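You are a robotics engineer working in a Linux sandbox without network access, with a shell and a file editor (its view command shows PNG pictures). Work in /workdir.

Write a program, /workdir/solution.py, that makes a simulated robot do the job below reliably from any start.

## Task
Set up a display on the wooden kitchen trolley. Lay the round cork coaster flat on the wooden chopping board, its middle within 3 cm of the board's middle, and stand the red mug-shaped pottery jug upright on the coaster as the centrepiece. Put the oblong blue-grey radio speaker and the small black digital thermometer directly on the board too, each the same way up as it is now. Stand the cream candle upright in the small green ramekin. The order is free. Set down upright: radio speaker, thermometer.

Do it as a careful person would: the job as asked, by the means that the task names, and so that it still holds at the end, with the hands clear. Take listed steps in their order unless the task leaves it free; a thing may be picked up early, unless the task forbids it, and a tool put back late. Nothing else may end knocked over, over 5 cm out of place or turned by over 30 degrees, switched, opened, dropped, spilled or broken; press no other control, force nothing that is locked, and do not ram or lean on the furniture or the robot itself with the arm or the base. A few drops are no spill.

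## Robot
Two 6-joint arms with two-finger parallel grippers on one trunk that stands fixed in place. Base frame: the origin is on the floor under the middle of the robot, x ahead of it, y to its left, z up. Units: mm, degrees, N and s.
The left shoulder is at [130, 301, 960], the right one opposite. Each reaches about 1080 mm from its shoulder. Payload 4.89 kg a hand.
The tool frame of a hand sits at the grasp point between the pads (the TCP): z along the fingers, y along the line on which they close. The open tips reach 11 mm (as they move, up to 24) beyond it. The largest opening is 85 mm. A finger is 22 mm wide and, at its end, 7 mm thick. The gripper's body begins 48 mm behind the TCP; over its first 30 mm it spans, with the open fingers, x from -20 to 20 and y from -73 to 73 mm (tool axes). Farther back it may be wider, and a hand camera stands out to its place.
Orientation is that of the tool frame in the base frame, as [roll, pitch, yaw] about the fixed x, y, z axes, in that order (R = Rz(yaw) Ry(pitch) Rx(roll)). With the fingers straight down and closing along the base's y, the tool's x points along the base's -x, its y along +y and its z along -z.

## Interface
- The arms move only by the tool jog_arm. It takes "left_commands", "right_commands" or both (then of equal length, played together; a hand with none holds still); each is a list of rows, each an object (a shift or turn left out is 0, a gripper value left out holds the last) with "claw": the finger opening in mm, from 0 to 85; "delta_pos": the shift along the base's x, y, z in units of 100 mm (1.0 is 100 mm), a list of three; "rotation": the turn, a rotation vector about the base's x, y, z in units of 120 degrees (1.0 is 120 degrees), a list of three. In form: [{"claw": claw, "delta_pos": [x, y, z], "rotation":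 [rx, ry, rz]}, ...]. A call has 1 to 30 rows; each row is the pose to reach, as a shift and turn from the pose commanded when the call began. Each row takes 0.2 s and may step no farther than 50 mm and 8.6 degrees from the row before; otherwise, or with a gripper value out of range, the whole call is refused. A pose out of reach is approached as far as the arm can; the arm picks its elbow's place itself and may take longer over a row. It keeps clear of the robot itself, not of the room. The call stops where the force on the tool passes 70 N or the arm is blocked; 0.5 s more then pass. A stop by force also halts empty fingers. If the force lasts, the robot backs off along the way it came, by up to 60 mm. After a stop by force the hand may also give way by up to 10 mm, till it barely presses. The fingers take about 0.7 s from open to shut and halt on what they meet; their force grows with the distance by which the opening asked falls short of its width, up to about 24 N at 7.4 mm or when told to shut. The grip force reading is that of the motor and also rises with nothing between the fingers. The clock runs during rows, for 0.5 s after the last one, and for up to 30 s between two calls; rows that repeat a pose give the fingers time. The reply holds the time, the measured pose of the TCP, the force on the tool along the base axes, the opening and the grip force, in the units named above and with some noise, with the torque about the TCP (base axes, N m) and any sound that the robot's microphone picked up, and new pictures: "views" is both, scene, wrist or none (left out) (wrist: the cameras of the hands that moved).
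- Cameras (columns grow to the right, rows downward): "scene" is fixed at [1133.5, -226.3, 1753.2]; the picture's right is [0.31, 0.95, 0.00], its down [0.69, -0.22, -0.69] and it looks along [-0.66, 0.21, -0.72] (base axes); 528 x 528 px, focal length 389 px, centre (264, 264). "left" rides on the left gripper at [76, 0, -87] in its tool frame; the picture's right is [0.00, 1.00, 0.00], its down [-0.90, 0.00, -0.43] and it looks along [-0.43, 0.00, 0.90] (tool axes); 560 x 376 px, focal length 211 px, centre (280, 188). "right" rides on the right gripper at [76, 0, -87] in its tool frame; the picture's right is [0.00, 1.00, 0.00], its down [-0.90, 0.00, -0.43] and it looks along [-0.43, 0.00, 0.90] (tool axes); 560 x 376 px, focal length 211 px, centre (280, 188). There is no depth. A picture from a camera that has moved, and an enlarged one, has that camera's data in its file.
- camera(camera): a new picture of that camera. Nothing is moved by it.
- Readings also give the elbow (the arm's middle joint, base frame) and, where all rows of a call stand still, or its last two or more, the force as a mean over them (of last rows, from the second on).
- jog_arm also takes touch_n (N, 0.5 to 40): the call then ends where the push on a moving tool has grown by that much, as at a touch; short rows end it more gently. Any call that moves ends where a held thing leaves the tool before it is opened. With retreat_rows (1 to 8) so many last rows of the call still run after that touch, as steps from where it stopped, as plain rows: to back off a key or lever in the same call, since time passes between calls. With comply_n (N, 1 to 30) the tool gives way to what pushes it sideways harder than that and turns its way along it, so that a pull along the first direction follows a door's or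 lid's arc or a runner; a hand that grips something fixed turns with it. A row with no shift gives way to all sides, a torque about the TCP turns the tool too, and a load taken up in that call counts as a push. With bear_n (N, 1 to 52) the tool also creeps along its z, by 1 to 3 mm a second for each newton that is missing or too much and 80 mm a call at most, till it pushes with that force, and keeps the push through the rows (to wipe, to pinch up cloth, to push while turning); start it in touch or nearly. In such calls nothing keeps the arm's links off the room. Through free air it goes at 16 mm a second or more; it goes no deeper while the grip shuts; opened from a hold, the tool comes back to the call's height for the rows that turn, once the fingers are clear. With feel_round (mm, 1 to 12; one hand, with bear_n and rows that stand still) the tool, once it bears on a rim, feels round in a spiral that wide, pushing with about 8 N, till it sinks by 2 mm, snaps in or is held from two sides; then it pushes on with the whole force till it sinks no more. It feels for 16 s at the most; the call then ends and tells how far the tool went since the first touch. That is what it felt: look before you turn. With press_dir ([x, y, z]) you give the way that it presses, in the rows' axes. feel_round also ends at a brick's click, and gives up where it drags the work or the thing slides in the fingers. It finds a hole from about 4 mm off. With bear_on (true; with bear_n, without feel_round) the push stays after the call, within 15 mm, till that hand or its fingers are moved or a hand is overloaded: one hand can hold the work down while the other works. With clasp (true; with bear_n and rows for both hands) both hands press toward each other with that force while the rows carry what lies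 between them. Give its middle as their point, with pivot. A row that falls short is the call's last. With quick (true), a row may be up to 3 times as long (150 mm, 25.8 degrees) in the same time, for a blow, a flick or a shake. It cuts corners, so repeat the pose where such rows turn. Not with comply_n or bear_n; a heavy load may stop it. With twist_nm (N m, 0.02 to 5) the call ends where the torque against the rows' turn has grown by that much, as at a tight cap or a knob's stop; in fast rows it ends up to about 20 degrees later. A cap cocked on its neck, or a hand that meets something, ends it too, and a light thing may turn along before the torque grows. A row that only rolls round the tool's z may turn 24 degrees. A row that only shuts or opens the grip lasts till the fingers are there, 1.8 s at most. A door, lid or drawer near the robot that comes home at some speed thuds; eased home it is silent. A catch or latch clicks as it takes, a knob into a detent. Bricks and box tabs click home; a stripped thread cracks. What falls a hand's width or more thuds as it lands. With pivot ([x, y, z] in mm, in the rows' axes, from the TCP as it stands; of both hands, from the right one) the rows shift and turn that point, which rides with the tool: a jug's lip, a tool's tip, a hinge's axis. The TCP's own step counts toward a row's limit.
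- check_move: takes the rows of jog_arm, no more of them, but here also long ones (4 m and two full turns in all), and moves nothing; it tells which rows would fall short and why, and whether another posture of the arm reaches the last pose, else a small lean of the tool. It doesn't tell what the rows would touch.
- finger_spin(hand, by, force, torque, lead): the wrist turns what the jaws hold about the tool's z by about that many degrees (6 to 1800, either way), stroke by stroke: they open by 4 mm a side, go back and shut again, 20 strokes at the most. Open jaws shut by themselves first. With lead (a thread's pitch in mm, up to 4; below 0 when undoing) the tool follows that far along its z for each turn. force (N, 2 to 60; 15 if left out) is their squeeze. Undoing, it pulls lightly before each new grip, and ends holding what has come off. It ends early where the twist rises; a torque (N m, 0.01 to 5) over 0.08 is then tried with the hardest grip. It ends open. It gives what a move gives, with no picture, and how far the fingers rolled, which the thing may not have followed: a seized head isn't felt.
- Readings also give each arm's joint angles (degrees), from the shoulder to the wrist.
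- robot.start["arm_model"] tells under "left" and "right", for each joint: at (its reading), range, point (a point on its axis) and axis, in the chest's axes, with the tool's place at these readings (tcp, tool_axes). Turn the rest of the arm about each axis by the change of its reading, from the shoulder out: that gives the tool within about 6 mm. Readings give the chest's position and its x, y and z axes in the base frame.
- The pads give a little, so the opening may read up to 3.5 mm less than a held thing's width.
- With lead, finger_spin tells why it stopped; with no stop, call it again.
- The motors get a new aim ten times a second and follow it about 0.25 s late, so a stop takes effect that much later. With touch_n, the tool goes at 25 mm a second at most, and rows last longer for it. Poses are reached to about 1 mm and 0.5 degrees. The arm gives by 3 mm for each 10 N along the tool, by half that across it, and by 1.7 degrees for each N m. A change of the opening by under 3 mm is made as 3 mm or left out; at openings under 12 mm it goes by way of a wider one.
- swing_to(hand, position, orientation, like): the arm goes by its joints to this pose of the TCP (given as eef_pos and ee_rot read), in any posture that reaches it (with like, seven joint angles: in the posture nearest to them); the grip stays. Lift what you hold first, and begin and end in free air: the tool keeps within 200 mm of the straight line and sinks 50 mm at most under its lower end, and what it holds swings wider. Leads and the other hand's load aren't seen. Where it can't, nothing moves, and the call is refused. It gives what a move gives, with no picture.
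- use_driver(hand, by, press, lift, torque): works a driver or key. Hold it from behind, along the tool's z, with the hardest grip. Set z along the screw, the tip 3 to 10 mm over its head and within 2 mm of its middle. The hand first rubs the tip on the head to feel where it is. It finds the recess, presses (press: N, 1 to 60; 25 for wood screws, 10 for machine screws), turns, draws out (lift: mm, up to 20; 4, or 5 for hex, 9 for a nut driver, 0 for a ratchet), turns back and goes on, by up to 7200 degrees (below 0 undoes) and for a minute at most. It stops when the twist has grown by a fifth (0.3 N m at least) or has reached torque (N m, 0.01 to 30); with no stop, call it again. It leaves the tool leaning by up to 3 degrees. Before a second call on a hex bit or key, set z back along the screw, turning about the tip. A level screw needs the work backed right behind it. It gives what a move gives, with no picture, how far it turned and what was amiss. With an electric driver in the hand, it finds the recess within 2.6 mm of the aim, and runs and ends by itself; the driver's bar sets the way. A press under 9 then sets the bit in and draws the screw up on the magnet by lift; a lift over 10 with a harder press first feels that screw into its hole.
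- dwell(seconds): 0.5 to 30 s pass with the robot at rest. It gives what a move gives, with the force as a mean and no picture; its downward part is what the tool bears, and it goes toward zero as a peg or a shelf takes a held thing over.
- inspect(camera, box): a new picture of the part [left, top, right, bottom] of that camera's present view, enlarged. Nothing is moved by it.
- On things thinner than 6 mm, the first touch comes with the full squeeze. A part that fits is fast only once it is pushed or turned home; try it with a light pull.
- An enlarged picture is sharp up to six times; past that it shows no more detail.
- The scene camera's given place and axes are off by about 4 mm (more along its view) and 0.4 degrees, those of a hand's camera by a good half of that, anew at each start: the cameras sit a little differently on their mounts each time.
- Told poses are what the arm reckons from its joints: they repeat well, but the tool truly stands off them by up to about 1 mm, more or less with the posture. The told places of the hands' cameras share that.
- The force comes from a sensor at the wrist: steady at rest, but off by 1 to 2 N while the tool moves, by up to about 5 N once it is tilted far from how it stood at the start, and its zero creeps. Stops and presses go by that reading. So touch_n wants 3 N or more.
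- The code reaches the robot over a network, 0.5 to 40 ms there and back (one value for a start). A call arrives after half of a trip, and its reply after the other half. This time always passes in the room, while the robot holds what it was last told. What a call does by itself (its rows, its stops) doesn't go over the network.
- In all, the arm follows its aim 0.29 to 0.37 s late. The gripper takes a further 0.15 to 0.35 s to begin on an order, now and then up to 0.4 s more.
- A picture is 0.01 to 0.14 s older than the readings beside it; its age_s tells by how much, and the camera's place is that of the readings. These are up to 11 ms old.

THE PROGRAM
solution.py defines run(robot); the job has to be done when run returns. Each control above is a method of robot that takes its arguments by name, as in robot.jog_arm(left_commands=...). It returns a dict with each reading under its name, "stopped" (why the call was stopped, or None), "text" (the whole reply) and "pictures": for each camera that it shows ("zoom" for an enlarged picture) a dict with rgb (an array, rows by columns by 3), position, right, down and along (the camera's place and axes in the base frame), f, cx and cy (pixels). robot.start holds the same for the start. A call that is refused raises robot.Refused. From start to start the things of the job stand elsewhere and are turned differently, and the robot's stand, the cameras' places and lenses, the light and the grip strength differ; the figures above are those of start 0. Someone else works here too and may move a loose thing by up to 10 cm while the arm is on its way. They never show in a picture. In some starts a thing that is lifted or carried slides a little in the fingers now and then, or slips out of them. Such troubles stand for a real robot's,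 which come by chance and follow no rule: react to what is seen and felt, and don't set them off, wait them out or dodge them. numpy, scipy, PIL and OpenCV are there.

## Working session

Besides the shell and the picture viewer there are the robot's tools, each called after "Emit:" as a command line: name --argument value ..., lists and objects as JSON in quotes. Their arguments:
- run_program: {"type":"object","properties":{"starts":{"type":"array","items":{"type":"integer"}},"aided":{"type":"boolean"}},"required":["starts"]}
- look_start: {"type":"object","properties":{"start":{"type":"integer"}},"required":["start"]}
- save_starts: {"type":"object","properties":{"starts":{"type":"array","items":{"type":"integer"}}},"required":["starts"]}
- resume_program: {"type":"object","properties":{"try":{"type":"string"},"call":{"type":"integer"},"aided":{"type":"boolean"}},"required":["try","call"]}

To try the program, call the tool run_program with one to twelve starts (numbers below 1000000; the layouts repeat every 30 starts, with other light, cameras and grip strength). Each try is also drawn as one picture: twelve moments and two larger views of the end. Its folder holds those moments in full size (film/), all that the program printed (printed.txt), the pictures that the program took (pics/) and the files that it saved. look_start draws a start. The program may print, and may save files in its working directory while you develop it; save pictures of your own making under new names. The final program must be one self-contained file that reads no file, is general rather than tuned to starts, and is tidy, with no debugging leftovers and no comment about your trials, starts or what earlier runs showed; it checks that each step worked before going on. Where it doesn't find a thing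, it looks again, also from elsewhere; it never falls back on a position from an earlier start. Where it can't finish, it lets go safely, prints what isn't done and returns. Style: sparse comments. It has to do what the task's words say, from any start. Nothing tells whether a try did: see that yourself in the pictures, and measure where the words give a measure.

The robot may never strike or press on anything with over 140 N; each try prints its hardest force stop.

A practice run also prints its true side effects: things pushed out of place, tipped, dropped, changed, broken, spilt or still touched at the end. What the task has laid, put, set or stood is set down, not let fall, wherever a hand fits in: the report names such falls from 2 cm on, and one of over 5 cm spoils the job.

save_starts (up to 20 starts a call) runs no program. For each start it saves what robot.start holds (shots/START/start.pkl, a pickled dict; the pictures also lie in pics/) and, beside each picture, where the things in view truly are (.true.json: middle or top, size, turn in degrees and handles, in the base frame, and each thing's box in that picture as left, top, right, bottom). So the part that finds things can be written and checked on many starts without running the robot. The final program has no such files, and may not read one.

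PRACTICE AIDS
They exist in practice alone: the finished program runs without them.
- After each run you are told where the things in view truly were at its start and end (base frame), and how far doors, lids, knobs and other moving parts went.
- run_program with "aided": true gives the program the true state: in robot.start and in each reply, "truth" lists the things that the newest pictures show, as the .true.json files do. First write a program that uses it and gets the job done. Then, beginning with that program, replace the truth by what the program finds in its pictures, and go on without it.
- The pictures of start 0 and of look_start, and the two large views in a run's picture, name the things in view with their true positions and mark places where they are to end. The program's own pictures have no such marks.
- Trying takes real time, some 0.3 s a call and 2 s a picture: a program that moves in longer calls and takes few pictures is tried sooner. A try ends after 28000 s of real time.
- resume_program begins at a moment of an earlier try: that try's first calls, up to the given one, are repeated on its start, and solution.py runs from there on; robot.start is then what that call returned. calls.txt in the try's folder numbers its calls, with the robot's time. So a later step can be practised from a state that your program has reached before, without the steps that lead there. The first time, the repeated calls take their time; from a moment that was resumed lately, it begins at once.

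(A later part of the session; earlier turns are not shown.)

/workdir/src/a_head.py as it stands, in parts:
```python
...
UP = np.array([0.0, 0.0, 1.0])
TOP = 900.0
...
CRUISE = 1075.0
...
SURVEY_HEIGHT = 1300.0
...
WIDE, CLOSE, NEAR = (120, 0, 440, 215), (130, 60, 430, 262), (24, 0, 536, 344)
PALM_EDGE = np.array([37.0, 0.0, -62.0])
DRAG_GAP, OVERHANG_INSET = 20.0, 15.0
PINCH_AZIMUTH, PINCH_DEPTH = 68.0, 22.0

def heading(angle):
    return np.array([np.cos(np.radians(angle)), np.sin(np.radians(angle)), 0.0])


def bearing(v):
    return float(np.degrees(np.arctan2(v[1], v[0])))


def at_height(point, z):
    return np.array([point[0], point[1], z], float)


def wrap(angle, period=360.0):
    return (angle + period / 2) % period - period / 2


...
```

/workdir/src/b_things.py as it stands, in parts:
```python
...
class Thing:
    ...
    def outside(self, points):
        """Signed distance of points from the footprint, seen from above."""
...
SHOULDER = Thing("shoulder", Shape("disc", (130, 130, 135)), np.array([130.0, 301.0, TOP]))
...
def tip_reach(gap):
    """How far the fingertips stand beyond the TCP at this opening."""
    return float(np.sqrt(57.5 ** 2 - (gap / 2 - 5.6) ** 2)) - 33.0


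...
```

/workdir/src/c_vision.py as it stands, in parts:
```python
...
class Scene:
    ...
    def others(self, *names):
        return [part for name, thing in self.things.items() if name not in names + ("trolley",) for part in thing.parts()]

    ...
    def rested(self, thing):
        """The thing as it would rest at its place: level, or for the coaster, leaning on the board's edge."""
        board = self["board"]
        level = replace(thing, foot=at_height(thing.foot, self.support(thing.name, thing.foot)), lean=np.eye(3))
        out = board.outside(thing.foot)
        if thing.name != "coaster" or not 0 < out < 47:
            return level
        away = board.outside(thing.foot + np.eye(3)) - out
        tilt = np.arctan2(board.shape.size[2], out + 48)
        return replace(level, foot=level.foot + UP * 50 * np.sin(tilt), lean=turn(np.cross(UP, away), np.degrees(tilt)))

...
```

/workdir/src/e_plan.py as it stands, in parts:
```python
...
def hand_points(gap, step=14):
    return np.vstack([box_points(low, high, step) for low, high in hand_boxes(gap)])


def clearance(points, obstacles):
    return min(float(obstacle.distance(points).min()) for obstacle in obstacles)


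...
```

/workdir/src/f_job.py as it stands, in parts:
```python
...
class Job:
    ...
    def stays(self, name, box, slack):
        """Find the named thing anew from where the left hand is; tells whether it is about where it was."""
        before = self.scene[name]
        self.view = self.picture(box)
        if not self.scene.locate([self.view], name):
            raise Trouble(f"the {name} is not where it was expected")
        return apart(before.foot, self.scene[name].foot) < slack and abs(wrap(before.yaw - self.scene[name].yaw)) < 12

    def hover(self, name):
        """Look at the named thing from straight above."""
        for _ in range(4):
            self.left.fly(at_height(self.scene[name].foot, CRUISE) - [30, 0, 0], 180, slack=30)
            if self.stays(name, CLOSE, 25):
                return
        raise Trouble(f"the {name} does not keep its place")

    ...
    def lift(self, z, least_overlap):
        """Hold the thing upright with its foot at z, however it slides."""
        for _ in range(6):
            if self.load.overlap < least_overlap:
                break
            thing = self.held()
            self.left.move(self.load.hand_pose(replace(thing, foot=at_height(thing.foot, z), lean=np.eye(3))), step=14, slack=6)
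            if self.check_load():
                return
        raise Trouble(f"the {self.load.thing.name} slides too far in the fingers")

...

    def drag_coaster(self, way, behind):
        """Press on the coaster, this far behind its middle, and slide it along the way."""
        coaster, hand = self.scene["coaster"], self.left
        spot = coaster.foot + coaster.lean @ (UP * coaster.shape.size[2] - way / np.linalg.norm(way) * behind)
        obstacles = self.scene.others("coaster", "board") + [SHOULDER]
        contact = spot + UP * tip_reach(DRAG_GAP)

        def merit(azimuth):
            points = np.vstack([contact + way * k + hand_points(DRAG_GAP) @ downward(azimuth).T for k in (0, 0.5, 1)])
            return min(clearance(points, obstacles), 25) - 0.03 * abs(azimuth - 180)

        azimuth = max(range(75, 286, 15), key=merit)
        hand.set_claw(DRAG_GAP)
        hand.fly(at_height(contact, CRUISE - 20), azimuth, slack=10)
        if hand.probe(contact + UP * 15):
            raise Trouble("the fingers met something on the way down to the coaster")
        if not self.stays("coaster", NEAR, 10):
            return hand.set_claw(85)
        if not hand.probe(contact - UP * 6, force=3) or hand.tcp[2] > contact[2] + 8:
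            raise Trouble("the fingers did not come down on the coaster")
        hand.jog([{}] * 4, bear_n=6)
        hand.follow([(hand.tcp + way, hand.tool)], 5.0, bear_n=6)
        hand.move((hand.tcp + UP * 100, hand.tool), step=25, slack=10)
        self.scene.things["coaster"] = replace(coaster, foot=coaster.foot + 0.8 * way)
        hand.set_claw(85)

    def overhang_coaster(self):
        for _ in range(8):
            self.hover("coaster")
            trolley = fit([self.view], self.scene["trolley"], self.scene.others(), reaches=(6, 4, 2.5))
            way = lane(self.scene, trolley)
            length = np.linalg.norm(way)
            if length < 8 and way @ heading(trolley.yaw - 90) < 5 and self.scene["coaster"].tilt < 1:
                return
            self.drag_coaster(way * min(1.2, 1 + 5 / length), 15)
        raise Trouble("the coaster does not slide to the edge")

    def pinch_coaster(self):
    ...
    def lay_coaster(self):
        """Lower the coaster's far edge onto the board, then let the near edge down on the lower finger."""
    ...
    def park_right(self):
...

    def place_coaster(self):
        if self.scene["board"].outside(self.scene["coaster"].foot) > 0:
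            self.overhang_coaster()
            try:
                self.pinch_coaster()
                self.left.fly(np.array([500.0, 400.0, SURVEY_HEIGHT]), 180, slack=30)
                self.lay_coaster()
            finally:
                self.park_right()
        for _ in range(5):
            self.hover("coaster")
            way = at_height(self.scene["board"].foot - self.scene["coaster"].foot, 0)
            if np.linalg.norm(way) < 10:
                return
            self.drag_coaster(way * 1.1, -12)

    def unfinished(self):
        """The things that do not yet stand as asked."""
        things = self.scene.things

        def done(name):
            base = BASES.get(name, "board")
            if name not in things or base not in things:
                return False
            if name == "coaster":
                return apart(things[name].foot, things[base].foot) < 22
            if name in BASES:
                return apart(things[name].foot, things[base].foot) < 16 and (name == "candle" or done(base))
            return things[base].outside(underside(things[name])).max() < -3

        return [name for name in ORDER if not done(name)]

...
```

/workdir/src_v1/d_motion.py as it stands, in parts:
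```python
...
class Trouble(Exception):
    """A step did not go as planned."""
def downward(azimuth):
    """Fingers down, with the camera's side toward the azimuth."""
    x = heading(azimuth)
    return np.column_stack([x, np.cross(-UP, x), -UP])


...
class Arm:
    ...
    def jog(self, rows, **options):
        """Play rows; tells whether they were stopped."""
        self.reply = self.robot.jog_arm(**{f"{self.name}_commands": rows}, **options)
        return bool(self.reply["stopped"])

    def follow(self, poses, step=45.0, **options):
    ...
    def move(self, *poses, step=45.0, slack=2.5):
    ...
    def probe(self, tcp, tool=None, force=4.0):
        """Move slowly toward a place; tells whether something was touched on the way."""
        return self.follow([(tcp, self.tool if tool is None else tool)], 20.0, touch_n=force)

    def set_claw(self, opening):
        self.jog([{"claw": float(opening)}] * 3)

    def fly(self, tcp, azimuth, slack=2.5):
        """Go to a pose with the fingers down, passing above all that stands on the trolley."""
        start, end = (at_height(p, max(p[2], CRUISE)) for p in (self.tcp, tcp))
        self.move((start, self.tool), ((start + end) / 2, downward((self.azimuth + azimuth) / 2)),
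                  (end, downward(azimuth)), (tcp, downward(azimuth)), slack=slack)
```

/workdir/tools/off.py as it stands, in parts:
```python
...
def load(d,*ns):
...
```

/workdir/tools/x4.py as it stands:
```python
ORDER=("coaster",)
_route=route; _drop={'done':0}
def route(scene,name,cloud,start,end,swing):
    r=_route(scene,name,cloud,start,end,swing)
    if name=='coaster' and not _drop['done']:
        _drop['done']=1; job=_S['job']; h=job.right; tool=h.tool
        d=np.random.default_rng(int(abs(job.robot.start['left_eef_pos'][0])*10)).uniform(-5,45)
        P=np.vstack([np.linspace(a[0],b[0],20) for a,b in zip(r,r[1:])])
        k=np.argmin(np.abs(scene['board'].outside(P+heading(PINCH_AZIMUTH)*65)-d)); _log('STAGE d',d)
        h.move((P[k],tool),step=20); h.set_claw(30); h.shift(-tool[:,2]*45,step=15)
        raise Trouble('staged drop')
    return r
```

```bash
cd /workdir && cat > tools/sub.py <<'EOF'
def sub(p,*pairs):
    s=open(p).read()
    for a,b in pairs:
        assert s.count(a)==1,(p,a,s.count(a)); s=s.replace(a,b)
    open(p,'w').write(s)
def between(p,a,b):
    s=open(p).read(); i=s.index(a); return s[i:s.index(b,i)]
EOF
python3 - <<'EOF'
exec(open('tools/sub.py').read())
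f='src/f_job.py'
sub(f,(between(f,"    def drag_coaster","    def overhang_coaster"),'''    def drag_coaster(self, way, ahead, gap=20.0):
        """Press on the coaster, this far ahead of its middle, and slide it along the way, one finger behind the other."""
        coaster, hand = self.scene["coaster"], self.left
        spot = coaster.foot + coaster.lean @ (UP * coaster.shape.size[2] + heading(bearing(way)) * ahead)
        contact = spot + UP * tip_reach(gap)
        obstacles = self.scene.others("coaster", "board") + [SHOULDER]

        def merit(azimuth):
            points = np.vstack([contact + way * k + hand_points(gap) @ downward(azimuth).T for k in (0, 0.5, 1)])
            askew = abs(wrap(azimuth - bearing(way) - 90, 180))
            return min(clearance(points, obstacles), 15) - 0.15 * askew - 0.01 * abs(azimuth - 180)

        azimuth = max(range(75, 286, 5), key=merit)
        hand.set_claw(gap)
        hand.fly(at_height(contact, CRUISE - 20), azimuth, slack=10)
        if hand.probe(contact + UP * 18):
            raise Trouble("the fingers met something on the way down to the coaster")
        if self.stays("coaster", NEAR, 10):
            if not hand.probe(contact - UP * 6 - UP * max(spot[2] - self.scene["board"].top - 5, 0), force=3):
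                raise Trouble("the fingers did not come down on the coaster")
            hand.jog([{}] * 4, bear_n=6)
            hand.follow([(hand.tcp + way, hand.tool)], 5.0, bear_n=6)
            self.scene.things["coaster"] = replace(coaster, foot=coaster.foot + 0.8 * way)
        hand.move((hand.tcp + UP * 100, hand.tool), step=25, slack=10)
        hand.set_claw(85)

'''),
('''        for _ in range(8):
            self.hover("coaster")
''','''        for _ in range(6):
            self.hover("coaster")
'''),
(''' < 5 and self.scene["coaster"].tilt < 1:''',''' < 5:'''),
("self.drag_coaster(way * min(1.2, 1 + 5 / length), 15)","self.drag_coaster(way * min(1.2, 1 + 5 / length), -15)"),
(between(f,"    def place_coaster","    def unfinished"),'''    def centre_coaster(self):
        """A coaster that leans on the board's edge is pressed level by its raised side and drawn in."""
        board = self.scene["board"]
        for _ in range(7):
            self.hover("coaster")
            coaster = self.scene["coaster"]
            way, out = at_height(board.foot - coaster.foot, 0), board.outside(coaster.foot)
            length = np.linalg.norm(way)
            if length < 10:
                return
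            if coaster.tilt > 1:
                self.drag_coaster(-heading(bearing(coaster.lean @ UP)) * (out + 30), max(out, 25) / 2 + 19, gap=2.0)
            elif out <= 0:
                self.drag_coaster(way * min(1.15, 110 / length), 12)
            else:
                raise Trouble("the coaster is not on the board")

    def place_coaster(self):
        if self.scene["coaster"].foot[2] < TOP + 2:
            self.overhang_coaster()
            try:
                self.pinch_coaster()
                self.left.fly(np.array([500.0, 400.0, SURVEY_HEIGHT]), 180, slack=30)
                self.lay_coaster()
            finally:
                self.park_right()
        self.centre_coaster()

'''))
sub('src/a_head.py',("DRAG_GAP, OVERHANG_INSET = 20.0, 15.0\n","OVERHANG_INSET = 15.0\n"))
sub('src/c_vision.py',("not 0 < out < 47","not 0 < out < 48"))
sub('tools/x4.py',("uniform(-5,45)","uniform(15,62)"))
EOF
tools/mk.sh dev tools/x4.py; python3 - <<'EOF'
import pickle,numpy as np
for s in range(0,40):
    st=pickle.load(open('/workdir/shots/%d/start.pkl'%s,'rb')); print(s,round(np.random.default_rng(int(abs(st['left_eef_pos'][0])*10)).uniform(15,62)),end=' | ')
EOF
```

```text
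1352 solution.py
0 36 | 1 45 | 2 37 | 3 33 | 4 21 | 5 36 | 6 20 | 7 47 | 8 34 | 9 22 | 10 29 | 11 25 | 12 18 | 13 38 | 14 38 | 15 54 | 16 41 | 17 42 | 18 21 | 19 51 | 20 26 | 21 27 | 22 25 | 23 27 | 24 44 | 25 38 | 26 22 | 27 37 | 28 28 | 29 41 | 30 38 | 31 33 | 32 54 | 33 24 | 34 51 | 35 40 | 36 32 | 37 36 | 38 61 | 39 34 | 
```

Emit:
run_program --starts '[1,25,15,26,38,19]' --aided true

```text
start 1: the program ran to its end; ended at 263 s after 121 calls; force stops 0; side effects: none; picture: runs/019_start1/film.png
truly, at the start (base frame, mm): cork coaster middle [765.0, 150.0, 902.0], turned 0.0 degrees; chopping board middle [496.0, 202.0, 909.0], turned -174.0 degrees; pottery jug middle [770.0, 321.0, 950.0], turned 90.0 degrees; radio speaker middle [420.0, 545.0, 931.0], turned 0.0 degrees; room thermometer middle [329.0, 404.0, 927.0], turned 153.0 degrees; candle middle [417.0, 450.0, 950.0], turned -33.0 degrees; ramekin middle [583.0, 437.0, 922.0], turned -31.0 degrees; cocoa sachet middle [685.0, 511.0, 971.0], turned -69.0 degrees; cocoa sachet middle [698.0, 540.0, 974.0], turned -159.0 degrees; cocoa sachet middle [714.0, 498.0, 974.0], turned 21.0 degrees; sachet tin middle [706.0, 519.0, 957.0], turned -2.0 degrees; cocoa sachet middle [727.0, 527.0, 971.0], turned 111.0 degrees; onion middle [713.0, 427.0, 932.0], turned 0.0 degrees
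truly, at the end (base frame, mm): cork coaster middle [497.0, 205.0, 920.0], turned 4.0 degrees; chopping board middle [496.0, 202.0, 909.0], turned -174.0 degrees; pottery jug middle [770.0, 321.0, 950.0], turned 90.0 degrees; radio speaker middle [420.0, 545.0, 931.0], turned 0.0 degrees; room thermometer middle [329.0, 404.0, 927.0], turned 153.0 degrees; candle middle [417.0, 450.0, 950.0], turned -33.0 degrees; ramekin middle [583.0, 437.0, 922.0], turned -31.0 degrees; wooden turner middle [885.0, 465.0, 1042.0], turned -126.0 degrees; wooden spoon middle [864.0, 500.0, 1043.0], turned -180.0 degrees; cocoa sachet middle [714.0, 498.0, 974.0], turned 21.0 degrees; cocoa sachet middle [685.0, 511.0, 971.0], turned -69.0 degrees; onion middle [714.0, 427.0, 932.0], turned 0.0 degrees; cocoa sachet middle [727.0, 527.0, 971.0], turned 111.0 degrees; cocoa sachet middle [698.0, 540.0, 974.0], turned -159.0 degrees; white wine bottle middle [962.0, 385.0, 1050.0], turned 25.0 degrees; sachet tin middle [706.0, 519.0, 957.0], turned -2.0 degrees
truly, parts that move: kitchen trolley drawer slides from 0 (shut) to 280 (open) mm: 0 at the start, 0 to 0 on the way, 0 at the end
Looking again: staged drop.
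Looking again: the coaster is not on the board.
The display is set up.

start 25: the program ran to its end; ended at 243 s after 107 calls; force stops 0; side effects: table mat tipped; table mat on the floor; picture: runs/019_start25/film.png
truly, at the start (base frame, mm): cork coaster middle [815.0, 150.0, 902.0], turned 0.0 degrees; chopping board middle [559.0, 256.0, 909.0], turned -2.0 degrees; pottery jug middle [820.0, 321.0, 950.0], turned 90.0 degrees; radio speaker middle [403.0, 556.0, 931.0], turned 177.0 degrees; room thermometer middle [478.0, 483.0, 927.0], turned 3.0 degrees; candle middle [552.0, 475.0, 950.0], turned -90.0 degrees; ramekin middle [640.0, 490.0, 922.0], turned 0.0 degrees
truly, at the end (base frame, mm): cork coaster middle [698.0, 68.0, 2.0], turned -58.0 degrees; chopping board middle [559.0, 256.0, 909.0], turned -2.0 degrees; pottery jug middle [820.0, 321.0, 950.0], turned 90.0 degrees; radio speaker middle [403.0, 556.0, 931.0], turned 177.0 degrees; room thermometer middle [478.0, 483.0, 927.0], turned 3.0 degrees; candle middle [552.0, 475.0, 950.0], turned -90.0 degrees; ramekin middle [640.0, 490.0, 922.0], turned 0.0 degrees
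truly, parts that move: kitchen trolley drawer slides from 0 (shut) to 280 (open) mm: 0 at the start, 0 to 0 on the way, 0 at the end
Looking again: staged drop.
Not done: coaster

start 15: the program ran to its end; ended at 280 s after 128 calls; force stops 0; side effects: none; picture: runs/019_start15/film.png
truly, at the start (base frame, mm): cork coaster middle [815.0, 79.0, 902.0], turned 163.0 degrees; chopping board middle [490.0, 214.0, 909.0], turned 179.0 degrees; pottery jug middle [804.0, 246.0, 950.0], turned 11.0 degrees; radio speaker middle [470.0, 495.0, 931.0], turned 0.0 degrees; room thermometer middle [337.0, 461.0, 927.0], turned -110.0 degrees; candle middle [490.0, 415.0, 950.0], turned 172.0 degrees; ramekin middle [635.0, 470.0, 922.0], turned 110.0 degrees; cocoa sachet middle [735.0, 461.0, 971.0], turned -69.0 degrees; cocoa sachet middle [748.0, 490.0, 974.0], turned -159.0 degrees; cocoa sachet middle [764.0, 448.0, 974.0], turned 21.0 degrees
truly, at the end (base frame, mm): cork coaster middle [492.0, 214.0, 920.0], turned 160.0 degrees; chopping board middle [490.0, 214.0, 909.0], turned 179.0 degrees; pottery jug middle [804.0, 246.0, 950.0], turned 11.0 degrees; radio speaker middle [470.0, 495.0, 931.0], turned 0.0 degrees; room thermometer middle [337.0, 461.0, 927.0], turned -110.0 degrees; candle middle [490.0, 415.0, 950.0], turned 172.0 degrees; ramekin middle [635.0, 470.0, 922.0], turned 110.0 degrees; wooden turner middle [935.0, 415.0, 1042.0], turned -126.0 degrees; wooden spoon middle [914.0, 450.0, 1043.0], turned -180.0 degrees; cocoa sachet middle [764.0, 448.0, 974.0], turned 21.0 degrees; cocoa sachet middle [735.0, 461.0, 971.0], turned -69.0 degrees; cocoa sachet middle [748.0, 491.0, 974.0], turned -159.0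 degrees; cocoa sachet middle [777.0, 478.0, 971.0], turned 111.0 degrees; onion middle [763.0, 377.0, 932.0], turned 0.0 degrees; nylon spoon middle [935.0, 485.0, 1039.0], turned 120.0 degrees; wooden spoon middle [976.0, 414.0, 1043.0], turned -60.0 degrees
truly, parts that move: kitchen trolley drawer slides from 0 (shut) to 280 (open) mm: 0 at the start, 0 to 0 on the way, 0 at the end
Looking again: staged drop.
Looking again: the left arm was stopped: stopped in row 3 (left hand): the held thing left the tool; the commanded pose is now the measured one.
The display is set up.

start 26: the program ran to its end; ended at 241 s after 107 calls; force stops 0; side effects: table mat tipped; table mat on the floor; picture: runs/019_start26/film.png
truly, at the start (base frame, mm): cork coaster middle [765.0, 150.0, 902.0], turned 0.0 degrees; chopping board middle [509.0, 256.0, 909.0], turned -2.0 degrees; pottery jug middle [770.0, 321.0, 950.0], turned 90.0 degrees; radio speaker middle [420.0, 545.0, 931.0], turned 0.0 degrees; room thermometer middle [294.0, 455.0, 927.0], turned -45.0 degrees; candle middle [402.0, 465.0, 950.0], turned 68.0 degrees; ramekin middle [582.0, 532.0, 922.0], turned 17.0 degrees; cocoa sachet middle [685.0, 511.0, 971.0], turned -69.0 degrees; cocoa sachet middle [698.0, 540.0, 974.0], turned -159.0 degrees; cocoa sachet middle [714.0, 498.0, 974.0], turned 21.0 degrees; sachet tin middle [706.0, 519.0, 957.0], turned -2.0 degrees; cocoa sachet middle [727.0, 527.0, 971.0], turned 111.0 degrees; onion middle [713.0, 427.0, 932.0], turned 0.0 degrees; wooden spoon middle [864.0, 500.0, 1043.0], turned -180.0 degrees; wooden turner middle [885.0, 465.0, 1042.0], turned -126.0 degrees
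truly, at the end (base frame, mm): cork coaster middle [591.0, -32.0, 2.0], turned -27.0 degrees; chopping board middle [509.0, 256.0, 909.0], turned -2.0 degrees; pottery jug middle [770.0, 321.0, 950.0], turned 90.0 degrees; radio speaker middle [420.0, 545.0, 931.0], turned 0.0 degrees; room thermometer middle [294.0, 455.0, 927.0], turned -45.0 degrees; candle middle [402.0, 465.0, 950.0], turned 68.0 degrees; ramekin middle [582.0, 532.0, 922.0], turned 17.0 degrees
truly, parts that move: kitchen trolley drawer slides from 0 (shut) to 280 (open) mm: 0 at the start, 0 to 0 on the way, 0 at the end
Looking again: staged drop.
Not done: coaster

start 38: the program ran to its end; ended at 184 s after 83 calls; force stops 0; side effects: none; picture: runs/019_start38/film.png
truly, at the start (base frame, mm): cork coaster middle [815.0, 100.0, 902.0], turned 0.0 degrees; chopping board middle [559.0, 206.0, 909.0], turned -2.0 degrees; pottery jug middle [820.0, 271.0, 950.0], turned 90.0 degrees; radio speaker middle [470.0, 495.0, 931.0], turned 0.0 degrees; room thermometer middle [384.0, 404.0, 927.0], turned 138.0 degrees; candle middle [508.0, 417.0, 950.0], turned -54.0 degrees; ramekin middle [655.0, 450.0, 922.0], turned -179.0 degrees; cocoa sachet middle [735.0, 461.0, 971.0], turned -69.0 degrees; cocoa sachet middle [748.0, 490.0, 974.0], turned -159.0 degrees; cocoa sachet middle [764.0, 448.0, 974.0], turned 21.0 degrees; sachet tin middle [756.0, 469.0, 957.0], turned -2.0 degrees; cocoa sachet middle [777.0, 477.0, 971.0], turned 111.0 degrees; onion middle [763.0, 377.0, 932.0], turned 0.0 degrees
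truly, at the end (base frame, mm): cork coaster middle [559.0, 207.0, 920.0], turned 4.0 degrees; chopping board middle [559.0, 206.0, 909.0], turned -2.0 degrees; pottery jug middle [820.0, 271.0, 950.0], turned 90.0 degrees; radio speaker middle [470.0, 495.0, 931.0], turned 0.0 degrees; room thermometer middle [384.0, 404.0, 927.0], turned 138.0 degrees; candle middle [508.0, 417.0, 950.0], turned -54.0 degrees; ramekin middle [655.0, 450.0, 922.0], turned -179.0 degrees; wooden turner middle [935.0, 415.0, 1042.0], turned -126.0 degrees; wooden spoon middle [914.0, 450.0, 1043.0], turned -180.0 degrees; cocoa sachet middle [764.0, 448.0, 974.0], turned 21.0 degrees; cocoa sachet middle [735.0, 461.0, 971.0], turned -69.0 degrees; cocoa sachet middle [748.0, 490.0, 974.0], turned -159.0 degrees; cocoa sachet middle [777.0, 477.0, 971.0], turned 111.0 degrees; onion middle [763.0, 377.0, 932.0], turned 0.0 degrees; nylon spoon middle [935.0, 485.0, 1039.0], turned 120.0 degrees; sachet tin middle [756.0, 469.0, 957.0], turned -2.0 degrees
truly, parts that move: kitchen trolley drawer slides from 0 (shut) to 280 (open) mm: 0 at the start, 0 to 0 on the way, 0 at the end
Looking again: staged drop.
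The display is set up.

start 19: the program ran to its end; ended at 306 s after 141 calls; force stops 0; side effects: none; picture: runs/019_start19/film.png
truly, at the start (base frame, mm): cork coaster middle [789.0, 79.0, 902.0], turned 56.0 degrees; chopping board middle [483.0, 195.0, 909.0], turned -4.0 degrees; pottery jug middle [820.0, 271.0, 950.0], turned 90.0 degrees; radio speaker middle [470.0, 495.0, 931.0], turned 0.0 degrees; room thermometer middle [344.0, 482.0, 927.0], turned -74.0 degrees; candle middle [450.0, 415.0, 950.0], turned 115.0 degrees; ramekin middle [633.0, 491.0, 922.0], turned 2.0 degrees; kitchen trolley drawer middle [590.0, 209.0, 804.0], slid to 0.0 (shut 0.0, open 280.0); cocoa sachet middle [735.0, 461.0, 971.0], turned -69.0 degrees; cocoa sachet middle [748.0, 490.0, 974.0], turned -159.0 degrees; cocoa sachet middle [764.0, 448.0, 974.0], turned 21.0 degrees; cocoa sachet middle [777.0, 477.0, 971.0], turned 111.0 degrees; sachet tin middle [756.0, 469.0, 957.0], turned -2.0 degrees
truly, at the end (base frame, mm): cork coaster middle [491.0, 189.0, 920.0], turned 56.0 degrees; chopping board middle [483.0, 195.0, 909.0], turned -4.0 degrees; pottery jug middle [820.0, 271.0, 950.0], turned 90.0 degrees; radio speaker middle [470.0, 495.0, 931.0], turned 0.0 degrees; room thermometer middle [344.0, 482.0, 927.0], turned -75.0 degrees; candle middle [450.0, 415.0, 950.0], turned 115.0 degrees; ramekin middle [633.0, 491.0, 922.0], turned 2.0 degrees; wooden turner middle [935.0, 415.0, 1042.0], turned -126.0 degrees; wooden spoon middle [914.0, 450.0, 1043.0], turned -180.0 degrees; cocoa sachet middle [764.0, 448.0, 974.0], turned 21.0 degrees; cocoa sachet middle [735.0, 461.0, 971.0], turned -69.0 degrees; cocoa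 sachet middle [748.0, 490.0, 974.0], turned -159.0 degrees; cocoa sachet middle [777.0, 477.0, 971.0], turned 111.0 degrees; onion middle [763.0, 377.0, 932.0], turned 0.0 degrees; nylon spoon middle [935.0, 485.0, 1039.0], turned 120.0 degrees; sachet tin middle [756.0, 469.0, 957.0], turned -2.0 degrees
truly, parts that move: kitchen trolley drawer slides from 0 (shut) to 280 (open) mm: 0 at the start, 0 to 0 on the way, 0 at the end
Looking again: staged drop.
Looking again: the left arm was stopped: stopped in row 3 (left hand): the held thing left the tool; the commanded pose is now the measured one.
The display is set up.
```

```bash
cd /workdir; for s in 25 26 1 15 19; do echo == $s; awk '/STAGE/{f=1} f' runs/019_start$s/log.txt | grep "STAGE\|TRUE coas\|drag\|TROUB\|touch_n.: 3\|LOC1" | sed 's/ T \[[^]]*\]//; s/STOP stopped in row.*changed.*/touch/' | head -$([ $s = 25 -o $s = 26 ] && echo 5 || echo 21) | cut -c1-150; done
```

```text
== 25
 45  101.3 STAGE d 37.67487162307648
 46  102.8    TRUE coaster [785.0, 119.0, 955.0] yaw -2.0 tilt 28 foot [922.0, 988.0]
 47  104.5    TRUE coaster [785.0, 112.0, 935.0] yaw -8.0 tilt 43 foot [887.0, 983.0]
 48  106.4    TRUE coaster [698.0, 68.0, 6.0] yaw -60.0 tilt 176 foot [-1.0, 13.0]
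 48  106.4 TROUBLE lay_coaster staged drop
== 26
 45  101.7 STAGE d 21.96518968397392
 46  103.4    TRUE coaster [721.0, 127.0, 956.0] yaw -2.0 tilt 28 foot [923.0, 989.0]
 47  105.1    TRUE coaster [723.0, 117.0, 937.0] yaw -16.0 tilt 47 foot [884.0, 991.0]
 48  107.0    TRUE coaster [590.0, -34.0, 16.0] yaw -23.0 tilt 164 foot [-3.0, 35.0]
 48  107.0 TROUBLE lay_coaster staged drop
== 1
 45  103.0 STAGE d 44.92437152221352
 46  104.5    TRUE coaster [743.0, 107.0, 952.0] yaw -2.0 tilt 28 foot [919.0, 985.0]
 47  106.2    TRUE coaster [741.0, 102.0, 932.0] yaw -3.0 tilt 38 foot [890.0, 975.0]
 48  108.0    TRUE coaster [741.0, 91.0, 913.0] yaw 0.0 tilt 13 foot [899.0, 928.0]
 48  108.0 TROUBLE lay_coaster staged drop
 58  128.9   LOC1 True coaster tilt13 [740.2  88.4 911. ] yaw 0 score 0.90 err [-0.8 -2.6] 
 58  128.9 > drag_coaster [-62.1  -6.3  -0. ] 35.198222742924216
 61  139.9    TRUE coaster [763.0, 136.0, 902.0] yaw 2.0 tilt 0 foot [900.0, 905.0]
 62  139.9   LOC1 True coaster  [761.8 133.6 900. ] yaw 0 score 0.87 err [-1.2 -2.4] 
 66  148.7   LOC1 True coaster  [762.5 132.5 900. ] yaw 0 score 0.77 err [-0.5 -3.5] 
 66  148.7 TROUBLE centre_coaster the coaster is not on the board
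 74  164.6   LOC1 True coaster  [762.6 132.8 900. ] yaw 0 score 0.76 err [-0.4 -3.2] 
 74  164.6 > drag_coaster [  1.1 -48.4   0. ] -15
 78  174.2   LOC1 True coaster  [762.5 132.7 900. ] yaw 0 score 0.78 err [-0.5 -3.3] 
 79  175.9   jog l 4 {'touch_n': 3}  [762.2, 147.6, 929.1] [-180.0, 0.1, -180.0] F [0.3, 0.0, 1.1] gap 19.9 touch
 81  180.5    TRUE coaster [765.0, 101.0, 902.0] yaw 2.0 tilt 0 foot [900.0, 905.0]
 85  186.8   LOC1 True coaster  [764.4  97.9 900. ] yaw 0 score 0.85 err [-0.6 -2.1] 
 85  186.8 > drag_coaster [ -1.  -10.2   0. ] -15
 89  196.6   LOC1 True coaster  [764.8  97.3 900. ] yaw 0 score 0.89 err [-0.2 -2.7] 
 90  198.4   jog l 4 {'touch_n': 3}  [766.2, 112.6, 929.2] [-179.9, -0.2, 175.2] F [0.5, -0.2, 1.1] gap 19.9 touch
 92  201.5    TRUE coaster [765.0, 92.0, 902.0] yaw 3.0 tilt 0 foot [900.0, 905.0]
== 15
 34   79.2 STAGE d 53.59921157991329
 35   81.3    TRUE coaster [735.0, 92.0, 953.0] yaw 162.0 tilt 28 foot [926.0, 980.0]
 36   82.9    TRUE coaster [733.0, 86.0, 933.0] yaw 162.0 tilt 40 foot [896.0, 969.0]
 37   84.8    TRUE coaster [736.0, 74.0, 911.0] yaw 161.0 tilt 11 foot [898.0, 925.0]
 37   84.8 TROUBLE lay_coaster staged drop
 47  105.2   LOC1 True coaster tilt11 [735.4  70.  909.3] yaw 0 score 0.88 err [-0.6 -4. ] 
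 47  105.2 > drag_coaster [-76.    1.5  -0. ] 42.026783964918096
 51  116.2   LOC1 True coaster tilt11 [735.4  70.7 909.4] yaw 0 score 0.87 err [-0.6 -3.3] 
 52  117.9   jog l 4 {'touch_n': 3}  [695.0, 70.3, 947.1] [-179.9, 0.1, 89.8] F [0.1, -0.1, 1.5] gap 2.8 touch
 54  123.6    TRUE coaster [712.0, 72.0, 914.0] yaw 160.0 tilt 15 foot [898.0, 931.0]
 58  131.8   LOC1 True coaster tilt14 [711.1  68.4 912.1] yaw 0 score 0.82 err [-0.9 -3.6] 
 60  134.2   LOC1 True coaster tilt14 [710.7  68.2 912.5] yaw 0 score 0.84 err [-1.3 -3.8] 
 60  134.2 > drag_coaster [-51.2   5.7  -0. ] 31.5
 64  145.1   LOC1 True coaster tilt14 [711.8  68.3 912.5] yaw 0 score 0.79 err [-0.2 -3.7] 
 65  146.9   jog l 4 {'touch_n': 3}  [682.3, 71.0, 947.0] [-180.0, 0.1, -95.2] F [-0.8, 0.1, 2.2] gap 2.1 touch
 65  146.9    TRUE coaster [712.0, 72.0, 920.0] yaw 160.0 tilt 0 foot [918.0, 923.0]
 67  152.4    TRUE coaster [674.0, 76.0, 920.0] yaw 160.0 tilt 0 foot [918.0, 923.0]
 68  153.4 TROUBLE drag_coaster the left arm was stopped: stopped in row 3 (left hand): the held thing left the tool; the commanded pose is now the me
 76  171.3   LOC1 True coaster  [673.2  72.8 918. ] yaw 0 score 0.87 err [-0.8 -3.2] 
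 76  171.3 > drag_coaster [-87.7  66.3   0. ] 12
 80  181.4   LOC1 True coaster  [673.9  72.4 918. ] yaw 0 score 0.74 err [-0.1 -3.6] 
== 19
 45  101.7 STAGE d 50.75489525305993
 46  103.6    TRUE coaster [722.0, 82.0, 954.0] yaw 55.0 tilt 28 foot [924.0, 984.0]
 47  105.4    TRUE coaster [719.0, 73.0, 935.0] yaw 54.0 tilt 44 foot [894.0, 977.0]
 48  107.3    TRUE coaster [716.0, 57.0, 912.0] yaw 57.0 tilt 11 foot [896.0, 928.0]
 48  107.3 TROUBLE lay_coaster staged drop
 58  127.2   LOC1 True coaster tilt11 [715.5  59.8 909.8] yaw 0 score 0.88 err [-0.5  2.8] 
 58  127.2 > drag_coaster [-72.3   5.3  -0. ] 40.255278157357495
 62  138.2   LOC1 True coaster tilt11 [713.7  60.1 909.8] yaw 0 score 0.86 err [-2.3  3.1] 
 63  139.9   jog l 4 {'touch_n': 3}  [677.3, 62.7, 947.5] [-180.0, 0.0, -95.1] F [1.2, 0.1, 0.7] gap 2.8 touch
 65  146.1    TRUE coaster [687.0, 58.0, 917.0] yaw 56.0 tilt 17 foot [894.0, 939.0]
 69  154.2   LOC1 True coaster tilt17 [685.9  60.9 914.4] yaw 0 score 0.79 err [-1.1  2.9] 
 71  156.7   LOC1 True coaster tilt16 [685.2  60.9 914.2] yaw 0 score 0.76 err [-1.8  2.9] 
 71  156.7 > drag_coaster [-42.1   3.1  -0. ] 31.5
 75  167.4   LOC1 True coaster tilt17 [684.5  61.3 914.3] yaw 0 score 0.84 err [-2.5  3.3] 
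 76  169.4   jog l 4 {'touch_n': 3}  [656.8, 63.1, 946.9] [180.0, 0.0, -95.2] F [0.1, -0.5, 0.4] gap 0.0 touch
 76  169.4    TRUE coaster [687.0, 58.0, 920.0] yaw 55.0 tilt 0 foot [918.0, 923.0]
 78  172.6    TRUE coaster [681.0, 58.0, 920.0] yaw 56.0 tilt 0 foot [918.0, 923.0]
 79  174.7    TRUE coaster [681.0, 58.0, 918.0] yaw 57.0 tilt 19 foot [894.0, 942.0]
 82  180.6   LOC1 True coaster tilt19 [680.3  61.1 915.9] yaw 0 score 0.78 err [-0.7  3.1] 
 84  183.2   LOC1 True coaster tilt18 [679.7  61.  915.5] yaw 0 score 0.77 err [-1.3  3. ] 
 84  183.2 > drag_coaster [-36.6   2.7  -0. ] 31.5
```

```bash
cd /workdir && grep -A16 "> lay_coaster" runs/011_start8/log.txt | head -22 | cut -c1-260; grep -l "left the tool" runs/01[0-7]*/log.txt; ls -d runs/01[0-3]* | tr '\n' ' '
```

```text
 59  131.2 > lay_coaster
 60  134.5   jog r 13   [801.4, 6.0, 986.9] [117.7, 0.0, 158.1] F [-0.5, -0.3, -0.2] T [0.04, -0.06, -0.08] gap 4.9  
 60  134.5    TRUE coaster [818.0, 48.0, 964.0] yaw -2.0 tilt 28 foot [932.0, 997.0]
 61  139.0   jog r 19   [542.2, 161.3, 987.0] [118.1, 0.2, 158.0] F [-0.7, -0.8, -0.1] T [0.09, -0.08, -0.07] gap 0.0 STOP stopped in row 19 (right hand): the held thing left the tool; the commanded pose is now the measured one 
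 61  139.0    TRUE coaster [563.0, 222.0, 920.0] yaw 0.0 tilt 0 foot [918.0, 923.0]
 61  139.0 TROUBLE lay_coaster the right arm was stopped: stopped in row 19 (right hand): the held thing left the tool; the commanded pose is now the measured one
 61  139.0 > park_right
 62  140.5   jog r 4   [542.5, 161.5, 1075.0] [118.1, 0.2, 158.0] F [-0.5, -0.3, -0.4] T [0.08, -0.08, -0.1] gap 0.0  
 63  144.7   jog r 18   [449.8, -400.5, 1200.0] [180.0, -0.1, -180.0] F [0.0, -0.3, -0.1] T [0.05, 0.01, 0.01] gap 0.0  
 63  144.7 > survey
 64  147.0   jog l 8   [400.3, 305.1, 1299.6] [-179.9, -0.1, 179.9] F [0.1, 0.8, 0.9] T [-0.08, 0.0, 0.01] gap 85.3  
 65  147.0   picture v065
 66  150.1   jog l 12   [679.6, 304.5, 1299.8] [-179.9, 0.0, 179.9] F [-0.2, 0.3, 0.8] T [-0.06, -0.03, 0.02] gap 85.3  
 67  150.1   picture v067
 67  150.1   LOC2 True jug  [821.9 250.3 900. ] yaw 93 score 0.75 err [1.9 0.3] 3
 67  150.1     search ramekin -> ramekin  [657.7 455.3 900. ] yaw 0 score 0.50 err [2.7 5.3] 
 67  150.1   LOC2 True ramekin  [657.7 455.3 900. ] yaw 0 score 0.50 err [2.7 5.3] 
runs/011_start2/log.txt
runs/011_start8/log.txt
runs/014_start1/log.txt
runs/014_start3/log.txt
runs/010_start2 runs/011_start1 runs/011_start10 runs/011_start11 runs/011_start12 runs/011_start2 runs/011_start3 runs/011_start4 runs/011_start5 runs/011_start6 runs/011_start7 runs/011_start8 runs/011_start9 runs/012_start8 runs/013_start2 runs/013_start4 runs/013_start7 runs/013_start8 
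```

```bash
cd /workdir && grep -B8 -A3 "left the tool" runs/011_start2/log.txt | head -16 | cut -c1-230; grep -h -A8 "> lay_coaster" runs/013_start8/log.txt runs/015_start8/log.txt runs/012_start8/log.txt | grep "TRUE" | cut -c1-200; echo; for f in runs/01[567]*/log.txt; do awk '/> lay_coaster/{f=1} /claw=36/{f=0} f' $f | grep "TRUE coaster" | tail -1 | sed 's/.*TRUE coaster//; s/foot.*//' | tr '\n' ' '; grep "LOC1 True coaster" $f | tail -1 | sed 's/.*err//' ; done | paste - - | cut -c1-200
```

```text
 75  161.4   LOC1 True jug  [772.5 298.7 900. ] yaw 90 score 0.71 err [ 2.5 -1.3] 0
 75  161.4   grip Grip(turn=45, width=69, height=76, opening=85) goal [511.2 256.8 923. ] 90
 75  161.4 > take  
 76  162.7   jog l 3  claw=85.0 [772.3, 300.8, 1075.9] [-179.9, -0.1, 138.1] F [0.1, 0.4, -0.7] T [-0.07, 0.01, 0.01] gap 85.1  
 77  163.9   jog l 3   [773.1, 298.5, 1074.7] [179.8, 0.2, 135.1] F [-0.2, 0.5, -0.1] T [-0.09, -0.02, 0.01] gap 85.1  
 78  165.2   jog l 3   [772.3, 298.2, 1044.7] [179.8, 0.1, 135.1] F [0.3, 0.4, -0.6] T [-0.07, 0.04, 0.02] gap 85.1  
 78  165.2    TRUE jug [773.0, 240.0, 950.0] yaw 91.0 tilt 0 foot [900.0, 1000.0]
 79  168.9   jog l 6 {'touch_n': 4.0}  [772.8, 298.7, 976.0] [-179.8, -0.2, 135.1] F [0.3, 0.2, -0.3] T [-0.03, 0.05, 0.02] gap 85.1  
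 80  171.3   jog l 3  claw=0.0 [772.7, 298.9, 975.9] [-179.8, -0.1, 134.8] F [0.0, 0.6, 0.0] T [-0.1, 0.0, 0.01] gap 0.0 STOP stopped in row 3 (left hand): the held thing left the tool; the commanded pose is now the measured one 
 80  171.3    TRUE jug [786.0, 235.0, 950.0] yaw 65.0 tilt 0 foot [900.0, 1000.0]
 81  173.5   jog l 3  claw=85.0 [772.7, 298.9, 975.9] [-179.8, -0.2, 134.9] F [0.0, 0.3, -0.1] T [-0.05, 0.0, 0.01] gap 84.8  
 81  173.5 TROUBLE take the fingers did not close on the jug
 75  151.4    TRUE coaster [817.0, 49.0, 947.0] yaw -2.0 tilt 28 foot [914.0, 980.0]
 76  155.9    TRUE coaster [558.0, 203.0, 959.0] yaw -2.0 tilt 28 foot [926.0, 992.0]
 77  157.6    TRUE coaster [558.0, 203.0, 943.0] yaw -2.0 tilt 27 foot [910.0, 975.0]
 78  159.5    TRUE coaster [556.0, 200.0, 935.0] yaw 0.0 tilt 18 foot [912.0, 959.0]
 93  168.1    TRUE coaster [818.0, 48.0, 946.0] yaw -3.0 tilt 28 foot [913.0, 978.0]
 94  173.2    TRUE coaster [611.0, 171.0, 959.0] yaw -3.0 tilt 28 foot [926.0, 992.0]
 95  175.3    TRUE coaster [558.0, 203.0, 959.0] yaw -3.0 tilt 28 foot [926.0, 992.0]
 96  176.9    TRUE coaster [558.0, 204.0, 943.0] yaw -3.0 tilt 27 foot [911.0, 975.0]

 [494.0, 201.0, 943.0] yaw -2.0 tilt 28   [-1.8 -1.9] 	 [511.0, 258.0, 943.0] yaw -4.0 tilt 27   [1.8 0.3] 
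 [560.0, 207.0, 942.0] yaw -3.0 tilt 27   [ 1.8 -0.3] 	 [523.0, 233.0, 943.0] yaw -2.0 tilt 28   [-2.8  1.2] 
 [546.0, 176.0, 943.0] yaw -2.0 tilt 27   [0.1 1. ] 	 [558.0, 204.0, 943.0] yaw -3.0 tilt 27   [2.7 0.6] 
 [494.0, 184.0, 943.0] yaw -2.0 tilt 28   [-0.3 -1.6] 	 [558.0, 203.0, 943.0] yaw -2.0 tilt 28   [-0.3  0.2] 
 [490.0, 212.0, 942.0] yaw 162.0 tilt 27   [-1.  -3.4] 	 [558.0, 255.0, 943.0] yaw -2.0 tilt 27   [-1.1 -1.1] 
 [558.0, 203.0, 943.0] yaw -2.0 tilt 28   [ 1.6 -0.8] 	 [497.0, 208.0, 943.0] yaw -2.0 tilt 27   [-0.3 -1.5] 
 [482.0, 193.0, 943.0] yaw 55.0 tilt 28   [0.6 1.9] 	 [558.0, 253.0, 943.0] yaw -2.0 tilt 28   [-1.7  1. ] 
 [559.0, 204.0, 943.0] yaw -3.0 tilt 28   [ 1.8 -1.6] 	 [525.0, 148.0, 943.0] yaw -2.0 tilt 28   [ 1.6 -1.4] 
 [559.0, 204.0, 943.0] yaw -2.0 tilt 28   [2.  1.6] 	 [489.0, 166.0, 943.0] yaw -2.0 tilt 28   [0.5 2.4] 
 [559.0, 255.0, 943.0] yaw -3.0 tilt 27   [ 1.1 -1.1] 	 [508.0, 253.0, 943.0] yaw -2.0 tilt 28   [-2.3 -0.7] 
 [559.0, 203.0, 943.0] yaw -3.0 tilt 28   [-2.2 -2. ] 	 [559.0, 254.0, 943.0] yaw -3.0 tilt 27   [ 1.9 -0.2] 
 [559.0, 204.0, 943.0] yaw -2.0 tilt 27   [-0.5  1.8] 	 [561.0, 208.0, 943.0] yaw -2.0 tilt 28   [-1.4  0.8] 
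 [560.0, 205.0, 943.0] yaw -3.0 tilt 28   [-0.1 -0.2] 	 [559.0, 203.0, 943.0] yaw -2.0 tilt 27   [-0.5 -2.5] 
 [559.0, 203.0, 943.0] yaw -3.0 tilt 28   [0.9 0.9] 	 [559.0, 203.0, 943.0] yaw -2.0 tilt 27   [1.9 0.1] 
 [559.0, 203.0, 943.0] yaw -2.0 tilt 27   [0.1 0.2] 	 [493.0, 153.0, 943.0] yaw -103.0 tilt 28   [-1.1  0.8] 
```

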